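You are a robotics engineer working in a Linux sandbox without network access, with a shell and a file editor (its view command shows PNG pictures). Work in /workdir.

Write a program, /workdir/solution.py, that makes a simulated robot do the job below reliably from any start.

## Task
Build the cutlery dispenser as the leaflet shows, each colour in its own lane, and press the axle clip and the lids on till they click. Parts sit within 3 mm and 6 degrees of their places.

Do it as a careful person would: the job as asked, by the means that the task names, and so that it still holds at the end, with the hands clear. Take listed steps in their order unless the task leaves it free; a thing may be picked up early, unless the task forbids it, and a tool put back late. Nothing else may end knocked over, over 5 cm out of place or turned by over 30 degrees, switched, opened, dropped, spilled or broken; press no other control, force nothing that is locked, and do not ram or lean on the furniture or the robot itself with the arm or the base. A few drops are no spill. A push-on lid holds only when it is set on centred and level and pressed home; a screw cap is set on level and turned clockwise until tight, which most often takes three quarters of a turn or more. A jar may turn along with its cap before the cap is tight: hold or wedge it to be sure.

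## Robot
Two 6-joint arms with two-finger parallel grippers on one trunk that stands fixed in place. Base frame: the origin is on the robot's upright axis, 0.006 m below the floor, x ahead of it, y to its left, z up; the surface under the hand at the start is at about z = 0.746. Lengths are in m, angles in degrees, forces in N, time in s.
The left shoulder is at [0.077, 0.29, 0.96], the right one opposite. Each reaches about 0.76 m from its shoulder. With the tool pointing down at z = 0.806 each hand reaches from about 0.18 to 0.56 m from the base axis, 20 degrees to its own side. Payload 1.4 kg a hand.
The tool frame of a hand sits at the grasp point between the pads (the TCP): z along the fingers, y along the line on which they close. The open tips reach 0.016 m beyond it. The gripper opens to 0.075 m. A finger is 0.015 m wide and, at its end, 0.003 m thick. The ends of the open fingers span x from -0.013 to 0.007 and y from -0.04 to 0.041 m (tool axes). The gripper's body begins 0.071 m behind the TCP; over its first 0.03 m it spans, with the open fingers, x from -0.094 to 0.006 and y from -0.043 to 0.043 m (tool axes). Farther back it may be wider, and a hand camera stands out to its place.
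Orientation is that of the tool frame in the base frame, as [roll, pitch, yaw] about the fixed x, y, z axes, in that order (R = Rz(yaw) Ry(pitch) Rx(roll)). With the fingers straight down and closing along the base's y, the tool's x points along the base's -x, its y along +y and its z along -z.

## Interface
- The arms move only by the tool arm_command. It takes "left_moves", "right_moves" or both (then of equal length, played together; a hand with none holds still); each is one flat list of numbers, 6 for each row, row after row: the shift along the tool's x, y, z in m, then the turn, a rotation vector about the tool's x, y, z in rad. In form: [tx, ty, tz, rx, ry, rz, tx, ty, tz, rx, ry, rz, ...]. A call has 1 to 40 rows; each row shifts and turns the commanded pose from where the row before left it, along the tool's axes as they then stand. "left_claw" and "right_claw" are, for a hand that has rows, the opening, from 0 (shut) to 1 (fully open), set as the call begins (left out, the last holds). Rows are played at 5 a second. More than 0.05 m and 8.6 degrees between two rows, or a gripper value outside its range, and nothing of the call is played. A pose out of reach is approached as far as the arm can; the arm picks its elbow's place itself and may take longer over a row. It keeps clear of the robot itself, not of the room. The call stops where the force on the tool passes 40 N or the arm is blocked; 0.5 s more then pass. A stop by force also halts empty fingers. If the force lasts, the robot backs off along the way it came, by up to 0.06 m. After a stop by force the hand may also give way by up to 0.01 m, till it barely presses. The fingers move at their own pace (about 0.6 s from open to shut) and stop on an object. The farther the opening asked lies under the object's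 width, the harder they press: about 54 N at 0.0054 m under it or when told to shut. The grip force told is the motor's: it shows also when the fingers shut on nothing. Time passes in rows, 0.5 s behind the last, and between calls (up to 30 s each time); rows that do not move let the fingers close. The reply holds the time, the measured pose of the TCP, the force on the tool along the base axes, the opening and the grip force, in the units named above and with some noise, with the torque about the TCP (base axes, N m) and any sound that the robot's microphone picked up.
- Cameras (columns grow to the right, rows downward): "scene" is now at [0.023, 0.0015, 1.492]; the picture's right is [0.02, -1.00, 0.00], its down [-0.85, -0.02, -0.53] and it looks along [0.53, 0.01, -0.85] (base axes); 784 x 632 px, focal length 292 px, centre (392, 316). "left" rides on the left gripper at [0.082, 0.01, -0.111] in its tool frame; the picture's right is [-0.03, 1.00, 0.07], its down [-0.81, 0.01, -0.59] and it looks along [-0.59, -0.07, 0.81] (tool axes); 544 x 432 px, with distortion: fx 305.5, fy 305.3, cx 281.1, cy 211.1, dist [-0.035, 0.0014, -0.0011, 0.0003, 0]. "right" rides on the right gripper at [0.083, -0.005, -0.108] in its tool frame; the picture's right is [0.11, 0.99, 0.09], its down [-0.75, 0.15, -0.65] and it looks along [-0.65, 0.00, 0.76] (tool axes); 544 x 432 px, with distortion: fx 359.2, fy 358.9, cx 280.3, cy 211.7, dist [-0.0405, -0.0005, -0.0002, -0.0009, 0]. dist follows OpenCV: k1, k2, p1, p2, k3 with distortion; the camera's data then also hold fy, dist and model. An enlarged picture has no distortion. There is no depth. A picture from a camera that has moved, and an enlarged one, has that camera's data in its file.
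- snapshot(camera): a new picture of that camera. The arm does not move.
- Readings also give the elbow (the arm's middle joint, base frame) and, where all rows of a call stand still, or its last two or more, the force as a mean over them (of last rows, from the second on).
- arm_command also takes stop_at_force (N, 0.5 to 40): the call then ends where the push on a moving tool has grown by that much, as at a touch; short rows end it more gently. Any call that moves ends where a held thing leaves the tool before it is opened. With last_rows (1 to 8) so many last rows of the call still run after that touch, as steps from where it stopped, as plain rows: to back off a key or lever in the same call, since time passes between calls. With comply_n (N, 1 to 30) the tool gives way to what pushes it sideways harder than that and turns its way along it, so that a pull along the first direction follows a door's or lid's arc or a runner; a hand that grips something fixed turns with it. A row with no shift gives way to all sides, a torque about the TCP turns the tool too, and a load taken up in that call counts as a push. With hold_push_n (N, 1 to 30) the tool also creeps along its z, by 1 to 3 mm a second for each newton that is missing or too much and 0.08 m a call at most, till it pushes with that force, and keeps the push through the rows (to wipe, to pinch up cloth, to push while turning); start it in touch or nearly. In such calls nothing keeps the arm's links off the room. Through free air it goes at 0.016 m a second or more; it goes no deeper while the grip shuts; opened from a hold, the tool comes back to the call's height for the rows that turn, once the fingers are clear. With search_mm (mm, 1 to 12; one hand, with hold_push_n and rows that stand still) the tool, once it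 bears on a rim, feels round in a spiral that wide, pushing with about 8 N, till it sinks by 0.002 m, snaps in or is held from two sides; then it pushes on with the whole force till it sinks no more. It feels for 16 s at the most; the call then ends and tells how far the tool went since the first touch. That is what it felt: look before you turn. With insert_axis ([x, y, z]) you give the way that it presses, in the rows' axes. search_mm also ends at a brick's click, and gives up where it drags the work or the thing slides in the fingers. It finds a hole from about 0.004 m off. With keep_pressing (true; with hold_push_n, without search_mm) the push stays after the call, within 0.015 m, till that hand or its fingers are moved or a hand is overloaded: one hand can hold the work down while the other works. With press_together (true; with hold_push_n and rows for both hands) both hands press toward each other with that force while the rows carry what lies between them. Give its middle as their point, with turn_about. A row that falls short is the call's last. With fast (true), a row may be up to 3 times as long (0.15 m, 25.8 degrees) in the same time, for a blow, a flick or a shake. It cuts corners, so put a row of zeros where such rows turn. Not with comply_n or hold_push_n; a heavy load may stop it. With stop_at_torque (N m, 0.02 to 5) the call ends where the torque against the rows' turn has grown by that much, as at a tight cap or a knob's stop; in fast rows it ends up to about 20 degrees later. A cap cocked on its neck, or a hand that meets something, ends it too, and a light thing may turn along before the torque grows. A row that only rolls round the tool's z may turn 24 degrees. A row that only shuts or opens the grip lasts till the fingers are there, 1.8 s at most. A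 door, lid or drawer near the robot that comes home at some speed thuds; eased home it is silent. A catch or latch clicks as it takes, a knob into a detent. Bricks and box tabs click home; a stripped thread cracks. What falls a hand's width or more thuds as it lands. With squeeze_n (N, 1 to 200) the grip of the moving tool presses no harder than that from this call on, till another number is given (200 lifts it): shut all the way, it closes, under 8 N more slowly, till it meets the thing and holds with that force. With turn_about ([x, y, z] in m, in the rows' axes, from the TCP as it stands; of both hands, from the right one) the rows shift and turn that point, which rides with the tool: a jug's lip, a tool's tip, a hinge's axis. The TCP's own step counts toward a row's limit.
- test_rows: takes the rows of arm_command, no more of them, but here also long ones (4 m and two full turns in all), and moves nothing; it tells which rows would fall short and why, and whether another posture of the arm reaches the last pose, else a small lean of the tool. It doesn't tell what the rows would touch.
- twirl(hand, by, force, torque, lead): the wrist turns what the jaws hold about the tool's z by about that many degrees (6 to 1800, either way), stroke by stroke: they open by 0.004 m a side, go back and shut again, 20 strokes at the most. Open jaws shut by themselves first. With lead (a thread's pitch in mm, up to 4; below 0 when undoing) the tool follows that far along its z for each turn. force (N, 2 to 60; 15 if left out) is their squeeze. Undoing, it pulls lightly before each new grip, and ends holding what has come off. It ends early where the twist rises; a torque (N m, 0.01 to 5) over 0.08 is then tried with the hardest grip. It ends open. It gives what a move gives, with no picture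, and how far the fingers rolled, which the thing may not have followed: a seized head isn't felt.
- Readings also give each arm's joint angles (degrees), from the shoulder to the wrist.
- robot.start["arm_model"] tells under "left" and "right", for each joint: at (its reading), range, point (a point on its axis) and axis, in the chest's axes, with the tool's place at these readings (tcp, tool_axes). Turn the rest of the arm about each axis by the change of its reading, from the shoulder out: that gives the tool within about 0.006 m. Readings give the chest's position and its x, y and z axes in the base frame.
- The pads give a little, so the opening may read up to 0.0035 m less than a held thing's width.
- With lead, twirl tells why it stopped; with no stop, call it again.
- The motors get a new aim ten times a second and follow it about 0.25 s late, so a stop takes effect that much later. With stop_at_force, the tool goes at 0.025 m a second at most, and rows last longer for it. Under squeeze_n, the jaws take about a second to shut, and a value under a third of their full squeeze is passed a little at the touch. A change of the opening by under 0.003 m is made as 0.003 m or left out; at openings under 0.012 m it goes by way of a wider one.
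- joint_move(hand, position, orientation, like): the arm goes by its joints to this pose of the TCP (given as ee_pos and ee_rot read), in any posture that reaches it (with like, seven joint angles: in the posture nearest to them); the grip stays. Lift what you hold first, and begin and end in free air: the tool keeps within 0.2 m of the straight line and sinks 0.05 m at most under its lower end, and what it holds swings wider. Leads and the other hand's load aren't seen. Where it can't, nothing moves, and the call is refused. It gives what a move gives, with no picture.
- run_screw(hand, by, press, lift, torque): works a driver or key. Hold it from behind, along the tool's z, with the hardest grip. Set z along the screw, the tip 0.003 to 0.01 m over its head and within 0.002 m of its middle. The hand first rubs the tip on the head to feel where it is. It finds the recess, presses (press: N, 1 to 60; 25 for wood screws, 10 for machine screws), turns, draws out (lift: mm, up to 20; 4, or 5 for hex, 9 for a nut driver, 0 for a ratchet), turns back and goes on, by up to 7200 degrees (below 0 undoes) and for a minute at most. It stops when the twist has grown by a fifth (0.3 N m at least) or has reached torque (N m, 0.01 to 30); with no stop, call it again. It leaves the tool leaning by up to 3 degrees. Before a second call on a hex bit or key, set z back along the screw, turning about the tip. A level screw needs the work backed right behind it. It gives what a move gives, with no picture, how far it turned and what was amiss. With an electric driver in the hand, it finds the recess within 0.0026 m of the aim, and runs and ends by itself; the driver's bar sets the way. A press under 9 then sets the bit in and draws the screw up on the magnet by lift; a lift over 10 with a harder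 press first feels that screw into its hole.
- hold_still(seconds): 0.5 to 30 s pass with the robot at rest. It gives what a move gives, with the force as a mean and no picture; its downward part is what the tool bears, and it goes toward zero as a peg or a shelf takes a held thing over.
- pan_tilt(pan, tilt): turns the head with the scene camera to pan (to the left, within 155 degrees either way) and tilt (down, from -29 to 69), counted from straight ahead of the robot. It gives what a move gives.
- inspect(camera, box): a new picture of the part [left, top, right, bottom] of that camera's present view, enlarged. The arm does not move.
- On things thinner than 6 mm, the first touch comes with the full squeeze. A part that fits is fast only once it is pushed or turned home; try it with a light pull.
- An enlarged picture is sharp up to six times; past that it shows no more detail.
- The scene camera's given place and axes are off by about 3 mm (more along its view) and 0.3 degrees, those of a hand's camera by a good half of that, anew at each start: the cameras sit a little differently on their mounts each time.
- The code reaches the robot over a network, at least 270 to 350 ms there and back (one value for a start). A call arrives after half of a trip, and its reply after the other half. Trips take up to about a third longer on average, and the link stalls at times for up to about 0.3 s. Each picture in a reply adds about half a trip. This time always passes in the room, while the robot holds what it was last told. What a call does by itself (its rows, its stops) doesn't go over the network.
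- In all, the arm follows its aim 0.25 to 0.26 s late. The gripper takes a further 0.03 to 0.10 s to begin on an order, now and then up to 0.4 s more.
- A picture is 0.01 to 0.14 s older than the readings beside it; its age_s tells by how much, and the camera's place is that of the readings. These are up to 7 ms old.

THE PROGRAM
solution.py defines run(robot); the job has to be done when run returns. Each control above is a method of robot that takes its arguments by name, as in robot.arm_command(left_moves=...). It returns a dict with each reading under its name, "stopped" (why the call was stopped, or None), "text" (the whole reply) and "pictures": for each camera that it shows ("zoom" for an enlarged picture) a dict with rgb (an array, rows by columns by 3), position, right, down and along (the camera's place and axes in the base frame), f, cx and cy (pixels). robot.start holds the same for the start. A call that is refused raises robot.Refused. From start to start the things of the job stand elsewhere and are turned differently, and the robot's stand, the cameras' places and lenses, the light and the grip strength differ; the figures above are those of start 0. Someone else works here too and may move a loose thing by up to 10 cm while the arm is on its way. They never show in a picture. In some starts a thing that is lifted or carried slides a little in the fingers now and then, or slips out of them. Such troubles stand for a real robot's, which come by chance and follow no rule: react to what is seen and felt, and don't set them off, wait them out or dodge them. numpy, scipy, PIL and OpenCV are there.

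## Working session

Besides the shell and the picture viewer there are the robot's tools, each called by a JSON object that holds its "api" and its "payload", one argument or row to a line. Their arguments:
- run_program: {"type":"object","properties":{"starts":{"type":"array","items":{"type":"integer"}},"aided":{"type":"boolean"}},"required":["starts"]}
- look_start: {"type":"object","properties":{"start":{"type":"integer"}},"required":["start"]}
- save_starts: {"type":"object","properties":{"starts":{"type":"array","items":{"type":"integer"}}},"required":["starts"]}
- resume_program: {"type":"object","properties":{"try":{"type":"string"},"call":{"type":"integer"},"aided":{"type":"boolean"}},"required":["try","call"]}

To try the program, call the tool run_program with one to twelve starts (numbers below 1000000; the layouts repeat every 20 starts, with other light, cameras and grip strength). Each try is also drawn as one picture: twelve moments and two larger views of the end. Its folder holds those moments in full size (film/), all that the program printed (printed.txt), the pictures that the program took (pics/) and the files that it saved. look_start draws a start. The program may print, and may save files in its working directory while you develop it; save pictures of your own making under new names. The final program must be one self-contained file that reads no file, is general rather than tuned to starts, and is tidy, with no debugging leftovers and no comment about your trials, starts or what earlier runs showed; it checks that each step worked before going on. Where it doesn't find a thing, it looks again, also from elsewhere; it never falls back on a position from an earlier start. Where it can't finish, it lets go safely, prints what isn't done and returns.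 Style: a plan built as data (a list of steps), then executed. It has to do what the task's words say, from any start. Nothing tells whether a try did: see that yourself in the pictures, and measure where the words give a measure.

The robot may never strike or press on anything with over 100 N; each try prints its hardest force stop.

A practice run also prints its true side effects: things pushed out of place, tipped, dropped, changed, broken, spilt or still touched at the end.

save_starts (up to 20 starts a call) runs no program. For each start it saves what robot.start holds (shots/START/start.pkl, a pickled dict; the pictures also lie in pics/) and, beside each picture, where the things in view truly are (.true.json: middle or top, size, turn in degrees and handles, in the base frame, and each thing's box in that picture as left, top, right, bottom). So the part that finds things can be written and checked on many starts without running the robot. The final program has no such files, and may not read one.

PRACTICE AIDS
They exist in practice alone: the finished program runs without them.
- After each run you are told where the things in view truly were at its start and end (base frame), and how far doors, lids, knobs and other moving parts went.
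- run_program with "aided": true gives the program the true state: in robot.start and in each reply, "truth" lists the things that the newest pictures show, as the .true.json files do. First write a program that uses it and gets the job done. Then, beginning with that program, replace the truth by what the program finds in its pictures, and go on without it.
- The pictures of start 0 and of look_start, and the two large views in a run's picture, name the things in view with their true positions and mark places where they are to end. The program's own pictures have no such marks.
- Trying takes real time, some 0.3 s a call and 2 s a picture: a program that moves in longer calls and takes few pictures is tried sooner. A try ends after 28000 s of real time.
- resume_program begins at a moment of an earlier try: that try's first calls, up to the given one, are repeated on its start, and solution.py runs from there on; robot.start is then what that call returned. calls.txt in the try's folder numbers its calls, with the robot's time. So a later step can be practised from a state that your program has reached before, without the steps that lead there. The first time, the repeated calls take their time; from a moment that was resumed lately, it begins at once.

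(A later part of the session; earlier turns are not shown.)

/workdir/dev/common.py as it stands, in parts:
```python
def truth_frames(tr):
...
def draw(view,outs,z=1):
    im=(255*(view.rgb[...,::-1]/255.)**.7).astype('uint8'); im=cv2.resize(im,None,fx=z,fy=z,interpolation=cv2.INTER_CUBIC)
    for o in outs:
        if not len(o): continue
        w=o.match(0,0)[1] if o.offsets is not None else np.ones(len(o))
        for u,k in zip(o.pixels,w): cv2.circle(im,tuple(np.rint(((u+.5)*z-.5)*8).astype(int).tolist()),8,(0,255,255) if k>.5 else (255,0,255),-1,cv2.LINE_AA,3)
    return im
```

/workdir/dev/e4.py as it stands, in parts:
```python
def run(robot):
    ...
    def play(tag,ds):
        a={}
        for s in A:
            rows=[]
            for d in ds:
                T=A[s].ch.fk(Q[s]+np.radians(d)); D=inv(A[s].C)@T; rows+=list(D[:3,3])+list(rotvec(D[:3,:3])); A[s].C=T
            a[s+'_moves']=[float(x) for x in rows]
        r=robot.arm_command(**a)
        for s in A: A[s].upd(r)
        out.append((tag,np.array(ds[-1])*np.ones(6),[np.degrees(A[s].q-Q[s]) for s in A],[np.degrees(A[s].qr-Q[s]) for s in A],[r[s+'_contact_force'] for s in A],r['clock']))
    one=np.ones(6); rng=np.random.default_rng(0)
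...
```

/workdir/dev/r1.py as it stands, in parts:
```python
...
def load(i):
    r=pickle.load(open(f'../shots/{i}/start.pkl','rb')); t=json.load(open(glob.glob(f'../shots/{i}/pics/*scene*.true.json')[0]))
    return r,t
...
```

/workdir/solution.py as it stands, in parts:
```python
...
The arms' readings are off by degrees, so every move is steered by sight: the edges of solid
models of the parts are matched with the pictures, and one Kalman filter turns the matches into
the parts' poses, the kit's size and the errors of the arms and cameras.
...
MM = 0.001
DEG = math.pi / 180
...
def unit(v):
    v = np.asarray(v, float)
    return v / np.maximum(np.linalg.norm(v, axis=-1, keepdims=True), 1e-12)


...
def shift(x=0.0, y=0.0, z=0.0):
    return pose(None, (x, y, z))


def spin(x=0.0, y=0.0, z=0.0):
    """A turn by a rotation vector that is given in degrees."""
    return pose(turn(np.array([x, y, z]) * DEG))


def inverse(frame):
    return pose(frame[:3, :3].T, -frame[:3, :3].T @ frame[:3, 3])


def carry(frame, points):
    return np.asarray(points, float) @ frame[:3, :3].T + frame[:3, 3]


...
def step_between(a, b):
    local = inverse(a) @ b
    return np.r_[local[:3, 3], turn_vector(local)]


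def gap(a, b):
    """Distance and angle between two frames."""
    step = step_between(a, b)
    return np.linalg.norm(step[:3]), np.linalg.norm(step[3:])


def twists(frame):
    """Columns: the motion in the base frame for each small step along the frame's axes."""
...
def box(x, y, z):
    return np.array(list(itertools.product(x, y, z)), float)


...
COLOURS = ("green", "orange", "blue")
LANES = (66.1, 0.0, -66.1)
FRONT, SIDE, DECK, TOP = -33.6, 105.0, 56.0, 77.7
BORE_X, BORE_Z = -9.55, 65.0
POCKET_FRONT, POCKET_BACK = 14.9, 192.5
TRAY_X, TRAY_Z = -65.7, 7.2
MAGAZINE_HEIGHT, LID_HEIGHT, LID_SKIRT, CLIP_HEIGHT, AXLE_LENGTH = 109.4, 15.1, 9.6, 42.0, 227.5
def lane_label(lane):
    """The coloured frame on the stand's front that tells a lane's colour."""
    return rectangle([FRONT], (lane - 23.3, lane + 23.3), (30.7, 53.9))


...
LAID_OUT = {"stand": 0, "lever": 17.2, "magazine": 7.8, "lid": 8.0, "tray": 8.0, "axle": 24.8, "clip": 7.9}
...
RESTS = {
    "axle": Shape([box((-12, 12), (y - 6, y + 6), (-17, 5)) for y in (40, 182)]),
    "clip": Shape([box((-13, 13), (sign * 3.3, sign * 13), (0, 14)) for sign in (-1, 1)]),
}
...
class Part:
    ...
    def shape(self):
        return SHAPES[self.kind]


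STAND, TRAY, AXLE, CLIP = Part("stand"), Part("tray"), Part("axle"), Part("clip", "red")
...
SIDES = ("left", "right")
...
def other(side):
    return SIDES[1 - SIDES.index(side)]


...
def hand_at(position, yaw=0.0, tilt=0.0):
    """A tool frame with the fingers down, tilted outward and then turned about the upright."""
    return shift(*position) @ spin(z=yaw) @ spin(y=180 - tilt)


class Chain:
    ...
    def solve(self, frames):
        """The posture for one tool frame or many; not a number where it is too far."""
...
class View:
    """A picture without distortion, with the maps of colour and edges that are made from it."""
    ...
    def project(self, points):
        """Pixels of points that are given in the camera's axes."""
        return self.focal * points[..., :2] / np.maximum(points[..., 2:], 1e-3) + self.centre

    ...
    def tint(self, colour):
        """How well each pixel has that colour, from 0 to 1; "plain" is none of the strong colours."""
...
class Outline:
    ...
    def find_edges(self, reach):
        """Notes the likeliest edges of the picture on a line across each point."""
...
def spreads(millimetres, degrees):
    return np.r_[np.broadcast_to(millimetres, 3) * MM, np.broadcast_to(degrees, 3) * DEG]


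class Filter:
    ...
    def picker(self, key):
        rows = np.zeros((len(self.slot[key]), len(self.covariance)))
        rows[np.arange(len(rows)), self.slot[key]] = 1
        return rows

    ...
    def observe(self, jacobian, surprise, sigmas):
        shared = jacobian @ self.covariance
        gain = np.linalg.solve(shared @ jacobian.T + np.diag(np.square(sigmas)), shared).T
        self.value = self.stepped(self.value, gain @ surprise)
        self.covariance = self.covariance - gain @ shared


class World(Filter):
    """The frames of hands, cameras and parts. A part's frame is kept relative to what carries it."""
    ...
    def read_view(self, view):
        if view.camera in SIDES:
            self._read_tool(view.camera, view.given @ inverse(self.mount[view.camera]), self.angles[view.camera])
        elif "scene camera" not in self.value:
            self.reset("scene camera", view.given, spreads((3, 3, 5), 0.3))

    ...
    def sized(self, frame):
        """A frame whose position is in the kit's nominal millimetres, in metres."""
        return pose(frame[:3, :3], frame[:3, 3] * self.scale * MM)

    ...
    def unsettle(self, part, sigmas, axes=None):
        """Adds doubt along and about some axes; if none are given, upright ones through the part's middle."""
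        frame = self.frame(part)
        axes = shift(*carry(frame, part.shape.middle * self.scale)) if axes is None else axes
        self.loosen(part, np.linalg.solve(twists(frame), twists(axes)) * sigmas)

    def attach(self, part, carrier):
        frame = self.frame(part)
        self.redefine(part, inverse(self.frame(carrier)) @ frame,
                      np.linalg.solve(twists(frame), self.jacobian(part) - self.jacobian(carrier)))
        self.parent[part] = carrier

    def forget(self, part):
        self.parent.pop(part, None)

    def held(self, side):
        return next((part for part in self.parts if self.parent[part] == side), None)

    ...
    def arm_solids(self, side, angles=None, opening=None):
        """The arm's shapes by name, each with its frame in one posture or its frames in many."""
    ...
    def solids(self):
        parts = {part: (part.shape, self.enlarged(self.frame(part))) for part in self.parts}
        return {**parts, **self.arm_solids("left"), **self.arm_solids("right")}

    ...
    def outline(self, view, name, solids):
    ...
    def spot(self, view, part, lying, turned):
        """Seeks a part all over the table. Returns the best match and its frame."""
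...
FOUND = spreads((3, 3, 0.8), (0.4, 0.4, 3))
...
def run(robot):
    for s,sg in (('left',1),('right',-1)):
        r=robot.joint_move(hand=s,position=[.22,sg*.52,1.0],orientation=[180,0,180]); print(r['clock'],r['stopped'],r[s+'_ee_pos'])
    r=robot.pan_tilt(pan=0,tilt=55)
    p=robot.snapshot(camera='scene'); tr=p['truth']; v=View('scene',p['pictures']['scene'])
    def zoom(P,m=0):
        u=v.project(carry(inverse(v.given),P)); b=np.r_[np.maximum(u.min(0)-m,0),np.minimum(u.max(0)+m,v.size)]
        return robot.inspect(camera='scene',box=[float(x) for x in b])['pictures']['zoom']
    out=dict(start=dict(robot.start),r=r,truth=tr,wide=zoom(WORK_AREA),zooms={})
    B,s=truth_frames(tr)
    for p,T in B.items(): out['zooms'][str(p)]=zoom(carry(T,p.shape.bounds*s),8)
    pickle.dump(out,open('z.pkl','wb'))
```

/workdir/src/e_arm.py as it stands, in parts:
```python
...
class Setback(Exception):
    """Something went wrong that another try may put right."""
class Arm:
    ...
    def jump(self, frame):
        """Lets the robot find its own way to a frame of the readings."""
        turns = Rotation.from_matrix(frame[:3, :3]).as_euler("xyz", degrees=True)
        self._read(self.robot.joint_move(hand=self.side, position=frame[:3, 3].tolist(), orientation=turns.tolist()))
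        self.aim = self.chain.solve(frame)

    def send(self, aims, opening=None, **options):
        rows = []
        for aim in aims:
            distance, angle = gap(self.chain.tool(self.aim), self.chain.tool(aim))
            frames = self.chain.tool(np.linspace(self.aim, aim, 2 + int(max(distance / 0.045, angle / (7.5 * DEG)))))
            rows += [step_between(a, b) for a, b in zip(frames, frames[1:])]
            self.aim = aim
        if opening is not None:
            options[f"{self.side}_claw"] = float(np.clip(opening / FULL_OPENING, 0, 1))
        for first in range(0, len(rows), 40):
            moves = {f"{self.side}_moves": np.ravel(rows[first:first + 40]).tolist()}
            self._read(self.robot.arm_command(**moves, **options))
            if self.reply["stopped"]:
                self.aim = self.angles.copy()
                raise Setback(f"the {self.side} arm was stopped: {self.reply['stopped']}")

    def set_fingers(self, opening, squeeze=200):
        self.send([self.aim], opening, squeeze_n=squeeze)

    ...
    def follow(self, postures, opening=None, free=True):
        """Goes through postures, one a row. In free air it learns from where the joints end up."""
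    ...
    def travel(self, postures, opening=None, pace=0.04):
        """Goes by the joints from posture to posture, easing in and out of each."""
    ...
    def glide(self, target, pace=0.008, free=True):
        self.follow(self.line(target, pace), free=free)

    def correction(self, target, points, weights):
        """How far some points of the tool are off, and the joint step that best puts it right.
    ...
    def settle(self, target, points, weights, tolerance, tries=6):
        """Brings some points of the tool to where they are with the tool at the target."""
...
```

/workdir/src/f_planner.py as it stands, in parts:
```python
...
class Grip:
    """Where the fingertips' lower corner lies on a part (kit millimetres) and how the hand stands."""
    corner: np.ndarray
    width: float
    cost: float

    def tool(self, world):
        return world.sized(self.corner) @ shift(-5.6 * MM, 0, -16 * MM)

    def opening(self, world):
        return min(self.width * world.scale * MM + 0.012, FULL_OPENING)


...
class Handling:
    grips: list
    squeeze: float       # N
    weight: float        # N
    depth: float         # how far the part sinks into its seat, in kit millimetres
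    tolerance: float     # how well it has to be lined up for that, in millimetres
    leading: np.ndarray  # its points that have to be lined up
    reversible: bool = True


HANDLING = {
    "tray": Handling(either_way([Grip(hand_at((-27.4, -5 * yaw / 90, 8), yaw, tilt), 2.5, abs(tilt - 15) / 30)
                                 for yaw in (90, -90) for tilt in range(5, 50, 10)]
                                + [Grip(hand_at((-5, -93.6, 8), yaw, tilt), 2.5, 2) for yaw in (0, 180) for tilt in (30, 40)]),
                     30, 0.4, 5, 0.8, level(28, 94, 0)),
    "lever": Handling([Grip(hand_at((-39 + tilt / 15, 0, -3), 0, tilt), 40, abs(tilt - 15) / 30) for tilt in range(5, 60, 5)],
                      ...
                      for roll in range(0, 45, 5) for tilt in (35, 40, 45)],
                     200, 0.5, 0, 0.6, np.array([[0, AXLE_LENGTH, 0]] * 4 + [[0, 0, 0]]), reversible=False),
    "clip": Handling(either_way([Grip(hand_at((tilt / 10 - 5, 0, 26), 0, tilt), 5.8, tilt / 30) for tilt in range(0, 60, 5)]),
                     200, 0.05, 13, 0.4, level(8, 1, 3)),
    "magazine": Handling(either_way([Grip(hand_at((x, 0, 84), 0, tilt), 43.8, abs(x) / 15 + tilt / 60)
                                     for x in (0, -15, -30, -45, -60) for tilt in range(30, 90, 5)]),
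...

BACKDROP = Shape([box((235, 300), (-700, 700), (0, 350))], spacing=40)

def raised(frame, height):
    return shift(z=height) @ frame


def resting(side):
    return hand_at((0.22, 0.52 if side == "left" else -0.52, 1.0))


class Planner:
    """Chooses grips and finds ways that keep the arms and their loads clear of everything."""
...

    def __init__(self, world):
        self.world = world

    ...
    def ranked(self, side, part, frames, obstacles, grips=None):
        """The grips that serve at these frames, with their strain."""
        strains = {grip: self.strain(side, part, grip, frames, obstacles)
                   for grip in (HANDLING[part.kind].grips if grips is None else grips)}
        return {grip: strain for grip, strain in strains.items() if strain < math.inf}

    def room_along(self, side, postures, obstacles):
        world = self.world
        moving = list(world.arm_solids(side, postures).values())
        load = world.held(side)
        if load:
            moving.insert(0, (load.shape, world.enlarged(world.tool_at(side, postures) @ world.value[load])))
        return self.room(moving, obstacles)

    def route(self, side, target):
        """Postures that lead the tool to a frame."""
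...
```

```bash
cd /workdir && python3 - <<'E'
s=open('src/f_planner.py').read()
s=s.replace('''    cost: float

    def tool''','''    cost: float
    play: float = 0.012

    def tool''').replace("MM + 0.012, FULL","MM + self.play, FULL")
s=s.replace('''    reversible: bool = True
''','''    reversible: bool = True
    way_out: tuple = (0, 0, 1)
''').replace("200, 0.5, 0, 0.6, np.array([[0, AXLE_LENGTH, 0]] * 4 + [[0, 0, 0]]), reversible=False),",
"200, 0.5, AXLE_LENGTH, 0.7, np.array([[0, AXLE_LENGTH, 0]] * 5 + [[0, 0, 0]]),\n                     reversible=False, way_out=(0, -1, 0)),")
s=s.replace('''BACKDROP =''','''PRESSES = [Grip(hand_at((0, 0, LID_HEIGHT), yaw, tilt), 0, tilt / 15, 0)
           for yaw in range(-180, 180, 15) for tilt in range(10, 80, 5)]

BACKDROP =''')
s=s.replace('''    def room_along(''','''    def facing(self, side, point, yaw, tilt, distance):
        """The tool frame at which the hand's camera sees a point past the fingertips."""
        attitude = hand_at((0, 0, 0), yaw, tilt)
        return shift(*(point - carry(attitude @ self.world.mount[side], distance * unit([0, -0.3, 1])))) @ attitude

    def room_along(''')
open('src/f_planner.py','w').write(s)
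E
cat > src/g_eyes.py <<'E'


# ---------------------------------------------------------------- looking

class Eyes:
    """Takes pictures and brings what they show into the world."""

    def __init__(self, robot, world):
        self.robot, self.world = robot, world
        self.whole = {camera: View(camera, picture) for camera, picture in robot.start["pictures"].items()}

    def view(self, camera, points=None):
        """A new picture, enlarged to the neighbourhood of these points if there are any."""
        picture, whole = None, self.whole[camera]
        if points is not None:
            local = carry(inverse(self.world.frame(f"{camera} camera")), points)
            pixels, border = whole.project(local), 0.018 * whole.focal / np.maximum(local[:, 2:], 0.05)
            low, high = np.maximum((pixels - border).min(0), 0), np.minimum((pixels + border).max(0), whole.size)
            share = max(((high - low) / whole.size).max(), 1 / 6)
            if share < 0.8:
                corner = np.clip((low + high - share * whole.size) / 2, 0, (1 - share) * whole.size)
                part = np.r_[corner, corner + share * whole.size].tolist()
                picture = self.robot.inspect(camera=camera, box=part)["pictures"]["zoom"]
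        view = View(camera, picture or self.robot.snapshot(camera=camera)["pictures"][camera])
        self.world.read_view(view)
        return view

    def corners(self, part):
        return carry(self.world.frame(part), part.shape.bounds * self.world.scale)

    def match(self, view, part):
        """How well the part's model fits the picture, or None if it is out of sight."""
        return self.world.fit(view, [part]).get(part)

    def overview(self):
        """Overlapping pictures of the whole work area."""
        return [self.view("scene", box((0.28, 0.75), (y - 0.27, y + 0.27), (0.74, 0.8))) for y in (0.33, 0, -0.33)]

    def locate(self, part, views, turned):
        """Seeks a part that lies as it was laid out, and checks the find in a close-up."""
        world = self.world
        lying = shift(z=world.frame("table")[2, 3] + LAID_OUT[part.kind] * world.scale * MM)
        finds = sorted((world.spot(view, part, lying, turned) for view in views), key=lambda find: -find[0])
        for score, frame in finds:
            if score > 0.45:
                world.place(part, frame, FOUND)
                if (self.match(self.view("scene", self.corners(part)), part) or 0) > world.GOOD_MATCH:
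                    return True
        world.forget(part)
        return False

    def lanes(self):
        """Each colour's lane, read from the labels on the stand."""
        world = self.world
        labels = [carry(world.frame(STAND), lane_label(lane) * world.scale * MM) for lane in LANES]
        view = self.view("scene", np.vstack(labels))
        votes = {}
        for lane, label in zip(LANES, labels):
            pixels = np.rint(view.project(carry(inverse(world.frame("scene camera")), label))).astype(np.int32)
            inside = cv2.fillConvexPoly(np.zeros(view.rgb.shape[:2], np.uint8), pixels, 1) > 0
            votes.update({(colour, lane): view.tint(colour)[inside].mean() for colour in COLOURS})
        orders = [dict(zip(order, LANES)) for order in itertools.permutations(COLOURS)]
        return max(orders, key=lambda order: sum(votes[pair] for pair in order.items()))
E
cat > src/h_builder.py <<'E'


# ---------------------------------------------------------------- the work

FINGERTIPS = box((-12, 12), (-12, 12), [10]) * MM
PRESSING_POINT = np.array([5.6, 0, 16]) * MM


class Builder:
    """Carries out the steps of the plan."""

    def __init__(self, robot):
        self.robot = robot
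        self.world = World(robot.start)
        self.eyes, self.planner = Eyes(robot, self.world), Planner(self.world)
        self.arms = {side: Arm(robot, self.world, side) for side in SIDES}
        self.lanes, self.turned, self.grips = {}, {}, {}

    # ---- getting ready

    def survey(self, parts):
        """Finds every part and reads the lanes' colours."""
        for arm in self.arms.values():
            arm.jump(resting(arm.side))
        self.robot.pan_tilt(pan=0, tilt=55)
        self.eyes.view("scene")
        views = self.eyes.overview()
        kinds = ["stand", "lid", "magazine", "lever", "tray", "axle", "clip"]
        for part in sorted([STAND, *parts], key=lambda part: kinds.index(part.kind)):
            if self.eyes.locate(part, views, 45) and part.kind in RESTS:
                self.world.rests[part.kind] = self.world.frame(part)
        self.lanes = self.eyes.lanes()

    def calibrate(self, arm):
        """Learns an arm's errors from how its camera sees the fingers and the kit."""
        world, side = self.world, arm.side
        inward = -1 if side == "left" else 1
        middle = carry(world.frame(STAND), [0, 0, 0.05])
        for aside, yaw, tilt, distance in ((0, 25, 28, 0.4), (0, 60, 15, 0.33), (0.15, -5, 20, 0.36)):
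            target = self.planner.facing(side, middle - [0, inward * aside, 0], inward * yaw, tilt, distance)
            arm.travel(self.planner.route(side, target))
            view = self.eyes.view(side)
            world.fit(view, [(side, 1), (side, -1)])
            world.fit(view, world.parts)
        self.park(arm)

    def park(self, arm):
        if gap(arm.tool, resting(arm.side))[0] > 0.05:
            arm.travel(self.planner.route(arm.side, resting(arm.side)))

    # ---- where parts belong

    def seat(self, part, turned=None):
        """The frame that the part has in the finished dispenser."""
        world, lane = self.world, self.lanes.get(part.colour, 0)
        base, place = world.frame(STAND), {
            "tray": (TRAY_X, 0, TRAY_Z),
            "lever": (BORE_X, lane, BORE_Z),
            "axle": (BORE_X, -SIDE, BORE_Z),
            "clip": (BORE_X, SIDE + 5, 55.2),
            "magazine": ((POCKET_FRONT + POCKET_BACK) / 2, lane, DECK),
            "lid": (0, 0, MAGAZINE_HEIGHT - LID_SKIRT)}[part.kind]
        if part.kind == "lid":
            base = world.frame(Part("magazine", part.colour))
        return base @ world.sized(shift(*place)) @ spin(z=self.turned.get(part, 0) if turned is None else turned)

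    def short_of_seat(self, part, distance, turned=None):
        return self.seat(part, turned) @ shift(*np.multiply(HANDLING[part.kind].way_out, distance))

    def depth(self, part):
        return HANDLING[part.kind].depth * self.world.scale * MM

    def way_to_go(self, part):
        return step_between(self.seat(part), self.world.frame(part))[:3] @ HANDLING[part.kind].way_out

    def is_seated(self, part):
        distance, angle = gap(self.seat(part), self.world.frame(part))
        return distance < 2.3 * MM and angle < 4.5 * DEG

    # ---- taking parts

    def fetch(self, part):
        """Gets the part into a hand that can seat it, and returns that arm."""
        world, planner = self.world, self.planner
        here = world.frame(part)
        takes, puts = {}, {}
        for side in SIDES:
            obstacles = planner.obstacles(side, [part, *world.arm_solids(other(side))])
            takes[side] = planner.ranked(side, part, [here, raised(here, 0.04)], obstacles)
            for turned in (0, 180) if HANDLING[part.kind].reversible else (0,):
                frames = [self.short_of_seat(part, out, turned) for out in (0, self.depth(part) + 0.02)]
                puts[side, turned] = planner.ranked(side, part, frames + [raised(frames[0], 0.035)], obstacles)
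        direct = [(grip.cost + strain + takes[side][grip], side, grip, turned)
                  for (side, turned), grips in puts.items() for grip, strain in grips.items() if grip in takes[side]]
        if not direct:
            raise Setback(f"no grip serves for the {part}")
        _, side, grip, self.turned[part] = min(direct, key=lambda way: way[0])
        self.park(self.arms[other(side)])
        self.pick(self.arms[side], part, grip)
        return self.arms[side]

    def pick(self, arm, part, grip):
        world = self.world

        def target(height):
            return raised(world.frame(part) @ grip.tool(world), height)

        arm.travel(self.planner.route(arm.side, target(0.04)), grip.opening(world))
        for height, doubt in ((0.032, 3), (0.005, 0.5)):
            view = self.eyes.view(arm.side)
            world.fit(view, [known for known in world.parts if known != part])
            world.unsettle(part, spreads((doubt, doubt, 0.3), (0.2, 0.2, doubt)))
            if (self.eyes.match(view, part) or 0) < world.GOOD_MATCH:
                world.forget(part)
                raise Setback(f"the {part} is not where it was")
            arm.glide(target(height))
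        self.eyes.match(self.eyes.view(arm.side), part)
        arm.settle(target(0), FINGERTIPS, np.eye(3), 1.2 * MM)
        self.close_on(arm, part, grip)
        arm.glide(raised(arm.tool, 0.035), free=False)
        self.eyes.match(self.eyes.view(arm.side), part)

    def close_on(self, arm, part, grip):
        world, handling = self.world, HANDLING[part.kind]
        arm.set_fingers(0, handling.squeeze)
        if abs(arm.opening + MM - grip.width * world.scale * MM) > 3.5 * MM:
            arm.set_fingers(grip.opening(world))
            raise Setback(f"the fingers missed the {part}")
        world.attach(part, arm.side)
        world.unsettle(part, spreads((1, 3, 1), 2.5), arm.tool)
        pads = world.frame(part) @ grip.tool(world)
        squared = [1, 3, 5]
        rates = np.linalg.solve(twists(pads), twists(world.frame(part))) @ world.picker(part)
        world.observe(rates[squared], step_between(pads, arm.tool)[squared], spreads(0.5, 1)[squared])
        self.grips[arm.side] = grip
        arm.load = handling.weight, carry(world.value[part], part.shape.middle * world.scale)

    def let_go(self, arm, carrier):
        world, part = self.world, self.world.held(arm.side)
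        world.attach(part, carrier)
        world.unsettle(part, spreads(1, 0.001 / part.shape.radius / DEG))
        arm.set_fingers(self.grips[arm.side].opening(world))
        arm.load = 0.0, np.zeros(3)

    # ---- seating parts

    def watch(self, arm, part, slide):
        """Looks at the held part, which may have slid by some millimetres, and at where it is to go."""
        world = self.world
        world.unsettle(part, slide * spreads((1, 0.15, 1), (0.2, 0.8, 0.2)), arm.tool)
        world.unsettle(STAND, spreads((0.3, 0.3, 0.05), (0.01, 0.01, 0.05)))
        built = [known for known in world.parts if STAND in (known, world.parent[known])]
        leading = carry(world.frame(part), HANDLING[part.kind].leading * world.scale * MM)
        for camera, points in ((arm.side, leading[:1] if part == AXLE else None), ("scene", self.eyes.corners(part))):
            view = self.eyes.view(camera, points)
            world.fit(view, built)
            self.eyes.match(view, part)

    def insert(self, arm, part, spare=0.0):
        """Lines the held part up with its seat and slides it in, up to a spare distance."""
        world, handling, depth = self.world, HANDLING[part.kind], self.depth(part)

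        def target(out):
            return self.short_of_seat(part, out) @ inverse(world.value[part])

        def aim(out):
            way = self.seat(part)[:3, :3] @ handling.way_out
            return (target(out), carry(world.value[part], handling.leading * world.scale * MM),
                    np.eye(3) - 0.8 * np.outer(way, way))

        arm.travel(self.planner.route(arm.side, target(depth + 0.018)), pace=0.025)
        self.watch(arm, part, 3)
        for _ in range(4):
            arm.glide(target(depth + 0.005))
            for _ in range(4):
                arm.settle(*aim(depth + 0.004), handling.tolerance * MM)
                self.watch(arm, part, 0.5)
                if arm.correction(*aim(depth + 0.004))[0] < 1.4 * handling.tolerance * MM:
                    break
            step = arm.correction(*aim(depth - 0.005))[1]
            arm.follow(np.linspace(arm.angles, arm.angles + step, 5)[1:], free=False)
            stalls = 0
            while stalls < 4:
                to_go = self.way_to_go(part)
                if to_go < spare + 0.5 * MM or (stalls and to_go < spare + 1.5 * MM):
                    return
                ahead = max(to_go - (0.025 if not stalls else 0.006), spare - 0.002) - 0.002 * stalls
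                arm.glide(target(ahead), 0.004, free=False)
                stalls = stalls + 1 if self.way_to_go(part) > to_go - MM else 0
            self.watch(arm, part, 2)
        raise Setback(f"the {part} does not go in")

    def check(self, arm, part):
        """Draws the open hand up and looks whether the part sits in its place."""
        world = self.world
        arm.glide(raised(arm.tool, 0.035))
        for camera, points in ((arm.side, None), ("scene", self.eyes.corners(part))):
            view = self.eyes.view(camera, points)
            world.fit(view, [STAND])
            self.eyes.match(view, part)
        if not self.is_seated(part):
            raise Setback(f"the {part} is not in its place")

    def put_in(self, part):
        arm = self.fetch(part)
        self.insert(arm, part)
        self.let_go(arm, STAND)
        self.check(arm, part)
E
cat > dev/harness.py <<'E'
import pickle,time,sys,os,traceback
np.set_printoptions(precision=2,suppress=True,linewidth=200)
LOG=open('log.txt','w'); STATE=dict(clock=0,calls=0,pic=0,depth=0,truth=None,view=None)
def log(*a): print('%4.0f'%STATE['clock'],' '*STATE['depth'],*a,file=LOG,flush=True)
class Tap:
    def __init__(s,r): s.r=r; s.start=r.start; s.Refused=r.Refused
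    def __getattr__(s,n):
        if n.startswith('__'): raise AttributeError(n)
        def f(**k):
            STATE['calls']+=1
            r=getattr(s.r,n)(**k); STATE['clock']=r.get('clock',STATE['clock'])
            if r.get('truth') and r.get('pictures') and k.get('camera')=='scene': STATE['truth']=r['truth']
            odd=[l for l in r['text'].split('\n') if n in('arm_command','joint_move','hold_still') and not l.startswith(('clock','left_','right_','chest','head','left joints','right joints'))]
            if odd: log('TEXT',odd,r['stopped'])
            return r
        return f
    def __reduce__(s): return (type(None),())
def short(a):
    if isinstance(a,Arm): return a.side
    if isinstance(a,Grip): return 'grip(%s z%s c%.1f)'%(a.corner[:3,3].round(0),a.corner[:3,2].round(2),a.cost)
    if isinstance(a,np.ndarray) and a.shape==(4,4): return str((a[:3,3]*1000).round(0))
    if isinstance(a,list): return '[..]'
    return '%.4f'%a if isinstance(a,float) else str(a)
def trace(cls,name,after=None):
    g=getattr(cls,name,None)
    if g is None: return
    def f(s,*a,**k):
        if not after: log(name,*map(short,a))
        STATE['depth']+=1
        try: r=g(s,*a,**k)
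        finally: STATE['depth']-=1
        if after: after(s,r,*a,**k)
        return r
    setattr(cls,name,f)
U=np.r_[[MM]*3,[DEG]*3]
def rel(p):
    b=STATE['b']
    try: return (step_between(b.seat(p),b.world.frame(p))/U).round(1)
    except Exception: return ''
def a_follow(s,r,postures,opening=None,free=True):
    p=s.world.held(s.side)
    log('mv',s.side[0],len(postures),'dq',((postures[-1]-postures[0])/DEG).round(1) if len(postures)<5 else '','err',((postures[-1]-s.angles)/DEG).round(1),'F',np.round(s.reply[s.side+'_contact_force']),rel(p) if p else '')
def a_push(s,r,target,force,point,**k):
    p=s.world.held(s.side)
    log('push',s.side[0],force,'F',s.reply[s.side+'_contact_force'],'tip',(carry(s.tool,point)/MM).round(1),'rot',(step_between(target,s.tool)/U)[3:].round(1),rel(p) if p else '')
def flush():
    if STATE['view'] is not None:
        v,O=STATE['view']; cv2.imwrite('v/%03d.jpg'%STATE['pic'],draw(v,O.values()),[1,88]); STATE['view']=None
def a_view(s,v,*a,**k):
    flush(); STATE['pic']+=1; v.n=STATE['pic']; STATE['view']=v,{}
    pickle.dump((v.camera,v.given,v.focal,v.centre,cv2.imencode('.png',v.rgb)[1]),open('v/%03d.view'%v.n,'wb'))
_fit=World.fit
def fit(s,view,names,keep=True):
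    if not keep: return _fit(s,view,names,keep)
    view.k=getattr(view,'k',-1)+1; pickle.dump((names,s),open('v/%03d_%d.pkl'%(view.n,view.k),'wb'))
    cam=view.camera+' camera'; before={n:inverse(s.frame(cam))@s.frame(n) for n in names}
    r=_fit(s,view,names,keep); sol=s.solids(); t=[]
    for n,sc in r.items():
        o=s.outline(view,n,sol); d,a=gap(before[n],inverse(s.frame(cam))@s.frame(n)); t.append('%s %.2f/%d'%(str(n)[:9],sc,len(o))+(' d%.1f a%.1f'%(d/MM,a/DEG) if not t else ''))
        if len(o): o.find_edges(5)
        if STATE['view'] and STATE['view'][0] is view: STATE['view'][1][n]=o
    log('fit #%d'%view.n,view.camera[0],', '.join(t[:4]))
    return r
World.fit=fit
for n in [k for k,v in vars(Builder).items() if callable(v) and k not in('__init__','seat','short_of_seat','depth','way_to_go','is_seated','watch','built')]: trace(Builder,n)
trace(Builder,'watch',lambda s,r,arm,p,*a,**k:log('watch',rel(p),'sd',(s.world.doubt(p,STAND)/U).round(1)))
def a_seated(s,r,p):
    t=''
    if STATE['truth']:
        B,_=truth_frames(STATE['truth'])
        if p in B and STAND in B: t='true %s'%(step_between(B[STAND]@inverse(s.world.frame(STAND))@s.seat(p,0),B[p])/U).round(1)
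    log('SEATED',p,r,rel(p),t)
trace(Builder,'is_seated',a_seated)
trace(Arm,'follow',a_follow); trace(Arm,'push',a_push); trace(Eyes,'view',a_view)
trace(Arm,'settle',lambda s,r,*a,**k:log('settled %.2f'%(r/MM)))
trace(Arm,'set_fingers',lambda s,r,*a,**k:log('fingers',a,s.opening,s.reply[s.side+'_gripper_force']))
def checkpoint(b,name):
    flush(); pickle.dump(b,open('ck_%s.pkl'%name.replace(' ','_'),'wb')); log('CHECKPOINT',name,'call',STATE['calls'])
def restore(robot,path):
    b=pickle.load(open(path,'rb')); b.robot=b.eyes.robot=robot
    for a in b.arms.values(): a.robot=robot
    return b
import types; _m=types.ModuleType('sol'); sys.modules['sol']=_m
for _c in (Builder,World,Arm,Eyes,Planner,Part,Grip,Chain,View): _c.__module__='sol'; setattr(_m,_c.__name__,_c)
E
cat > dev/try1.py <<'E'
def run(robot):
    os.makedirs('v',exist_ok=True); robot=Tap(robot); b=STATE['b']=Builder(robot)
    b.survey([Part(k,c) for k in('magazine','lid','lever') for c in COLOURS]+[TRAY,AXLE,CLIP]); log(b.lanes,b.world.scale,len(b.world.parts))
    for a in b.arms.values(): b.calibrate(a); log(b.world.value[a.side,'offsets']/DEG,b.world.scale)
    for p in [TRAY]+[Part('lever',c) for c in COLOURS]+[AXLE]:
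        checkpoint(b,str(p))
        try: b.put_in(p)
        except Setback as e: log('SETBACK',e); print(e); break
    checkpoint(b,'end')
E
cat > mk.sh <<'E'
#!/bin/sh
cd /workdir; if [ -n "$1" ]; then cat src/*.py dev/common.py dev/harness.py dev/$1.py > solution.py; else cat src/*.py > solution.py; fi; python3 -m py_compile solution.py
E
chmod +x mk.sh; ./mk.sh try1
```

```text
(no output)
```

{"api": "run_program", "payload": {
  "starts": [22],
  "aided": true
}}

```text
start 22: the program ran to its end; ended at 230 s after 138 calls; force stops 1, the hardest at 100 N; side effects: dispenser lever orange is still touched; picture: runs/013_start22/film.png
truly, at the start (base frame, m): dispenser stand middle [0.554, 0.014, 0.772], turned -81.0 degrees; catch tray middle [0.342, -0.284, 0.752], turned 87.0 degrees; green lever middle [0.356, 0.379, 0.758], turned -100.0 degrees; green magazine middle [0.535, 0.222, 0.798], turned -60.0 degrees; orange lever middle [0.375, 0.195, 0.758], turned -84.0 degrees; orange magazine middle [0.517, 0.383, 0.798], turned -74.0 degrees; blue lever middle [0.365, 0.255, 0.758], turned -74.0 degrees; blue magazine middle [0.523, 0.303, 0.798], turned -70.0 degrees; lever axle middle [0.408, -0.317, 0.758], turned 177.0 degrees; green magazine lid middle [0.547, -0.323, 0.749], turned -84.0 degrees; orange magazine lid middle [0.536, -0.247, 0.749], turned 99.0 degrees; blue magazine lid middle [0.543, -0.415, 0.749], turned 89.0 degrees; axle clip middle [0.337, -0.405, 0.763], turned 97.0 degrees; axle board middle [0.474, -0.32, 0.746], turned -93.0 degrees; magazine board middle [0.479, 0.29, 0.74], turned -84.0 degrees
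truly, at the end (base frame, m): dispenser stand middle [0.554, 0.014, 0.772], turned -81.0 degrees; catch tray middle [0.439, -0.014, 0.751], turned 99.0 degrees; green lever middle [0.468, 0.06, 0.808], turned -81.0 degrees; green magazine middle [0.535, 0.222, 0.798], turned -60.0 degrees; orange lever middle [0.34, 0.095, 0.86], turned -97.0 degrees; orange magazine middle [0.517, 0.383, 0.798], turned -74.0 degrees; blue lever middle [0.366, 0.255, 0.758], turned -75.0 degrees; blue magazine middle [0.523, 0.303, 0.798], turned -70.0 degrees; lever axle middle [0.408, -0.317, 0.758], turned 177.0 degrees; green magazine lid middle [0.547, -0.323, 0.749], turned -84.0 degrees; orange magazine lid middle [0.536, -0.247, 0.749], turned 99.0 degrees; blue magazine lid middle [0.543, -0.415, 0.749], turned 89.0 degrees; axle clip middle [0.337, -0.405, 0.763], turned 97.0 degrees; magazine board middle [0.479, 0.29, 0.74], turned -84.0 degrees; axle board middle [0.474, -0.32, 0.746], turned -93.0 degrees
truly, parts that move: brown carton back bottom flap turns from 90 (shut) to 0 (open) degrees: 0 at the start, 0 to 0 on the way, 0 at the end; brown carton right bottom flap turns from 90 (shut) to 0 (open) degrees: -0 at the start, -0 to -0 on the way, -0 at the end
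the left arm was stopped: stopped in row 7 (left hand): the force on the tool passed its limit at 100 N (the readings are from after the stop) (hand on the robot's body); the commanded pose is now the measured one
```

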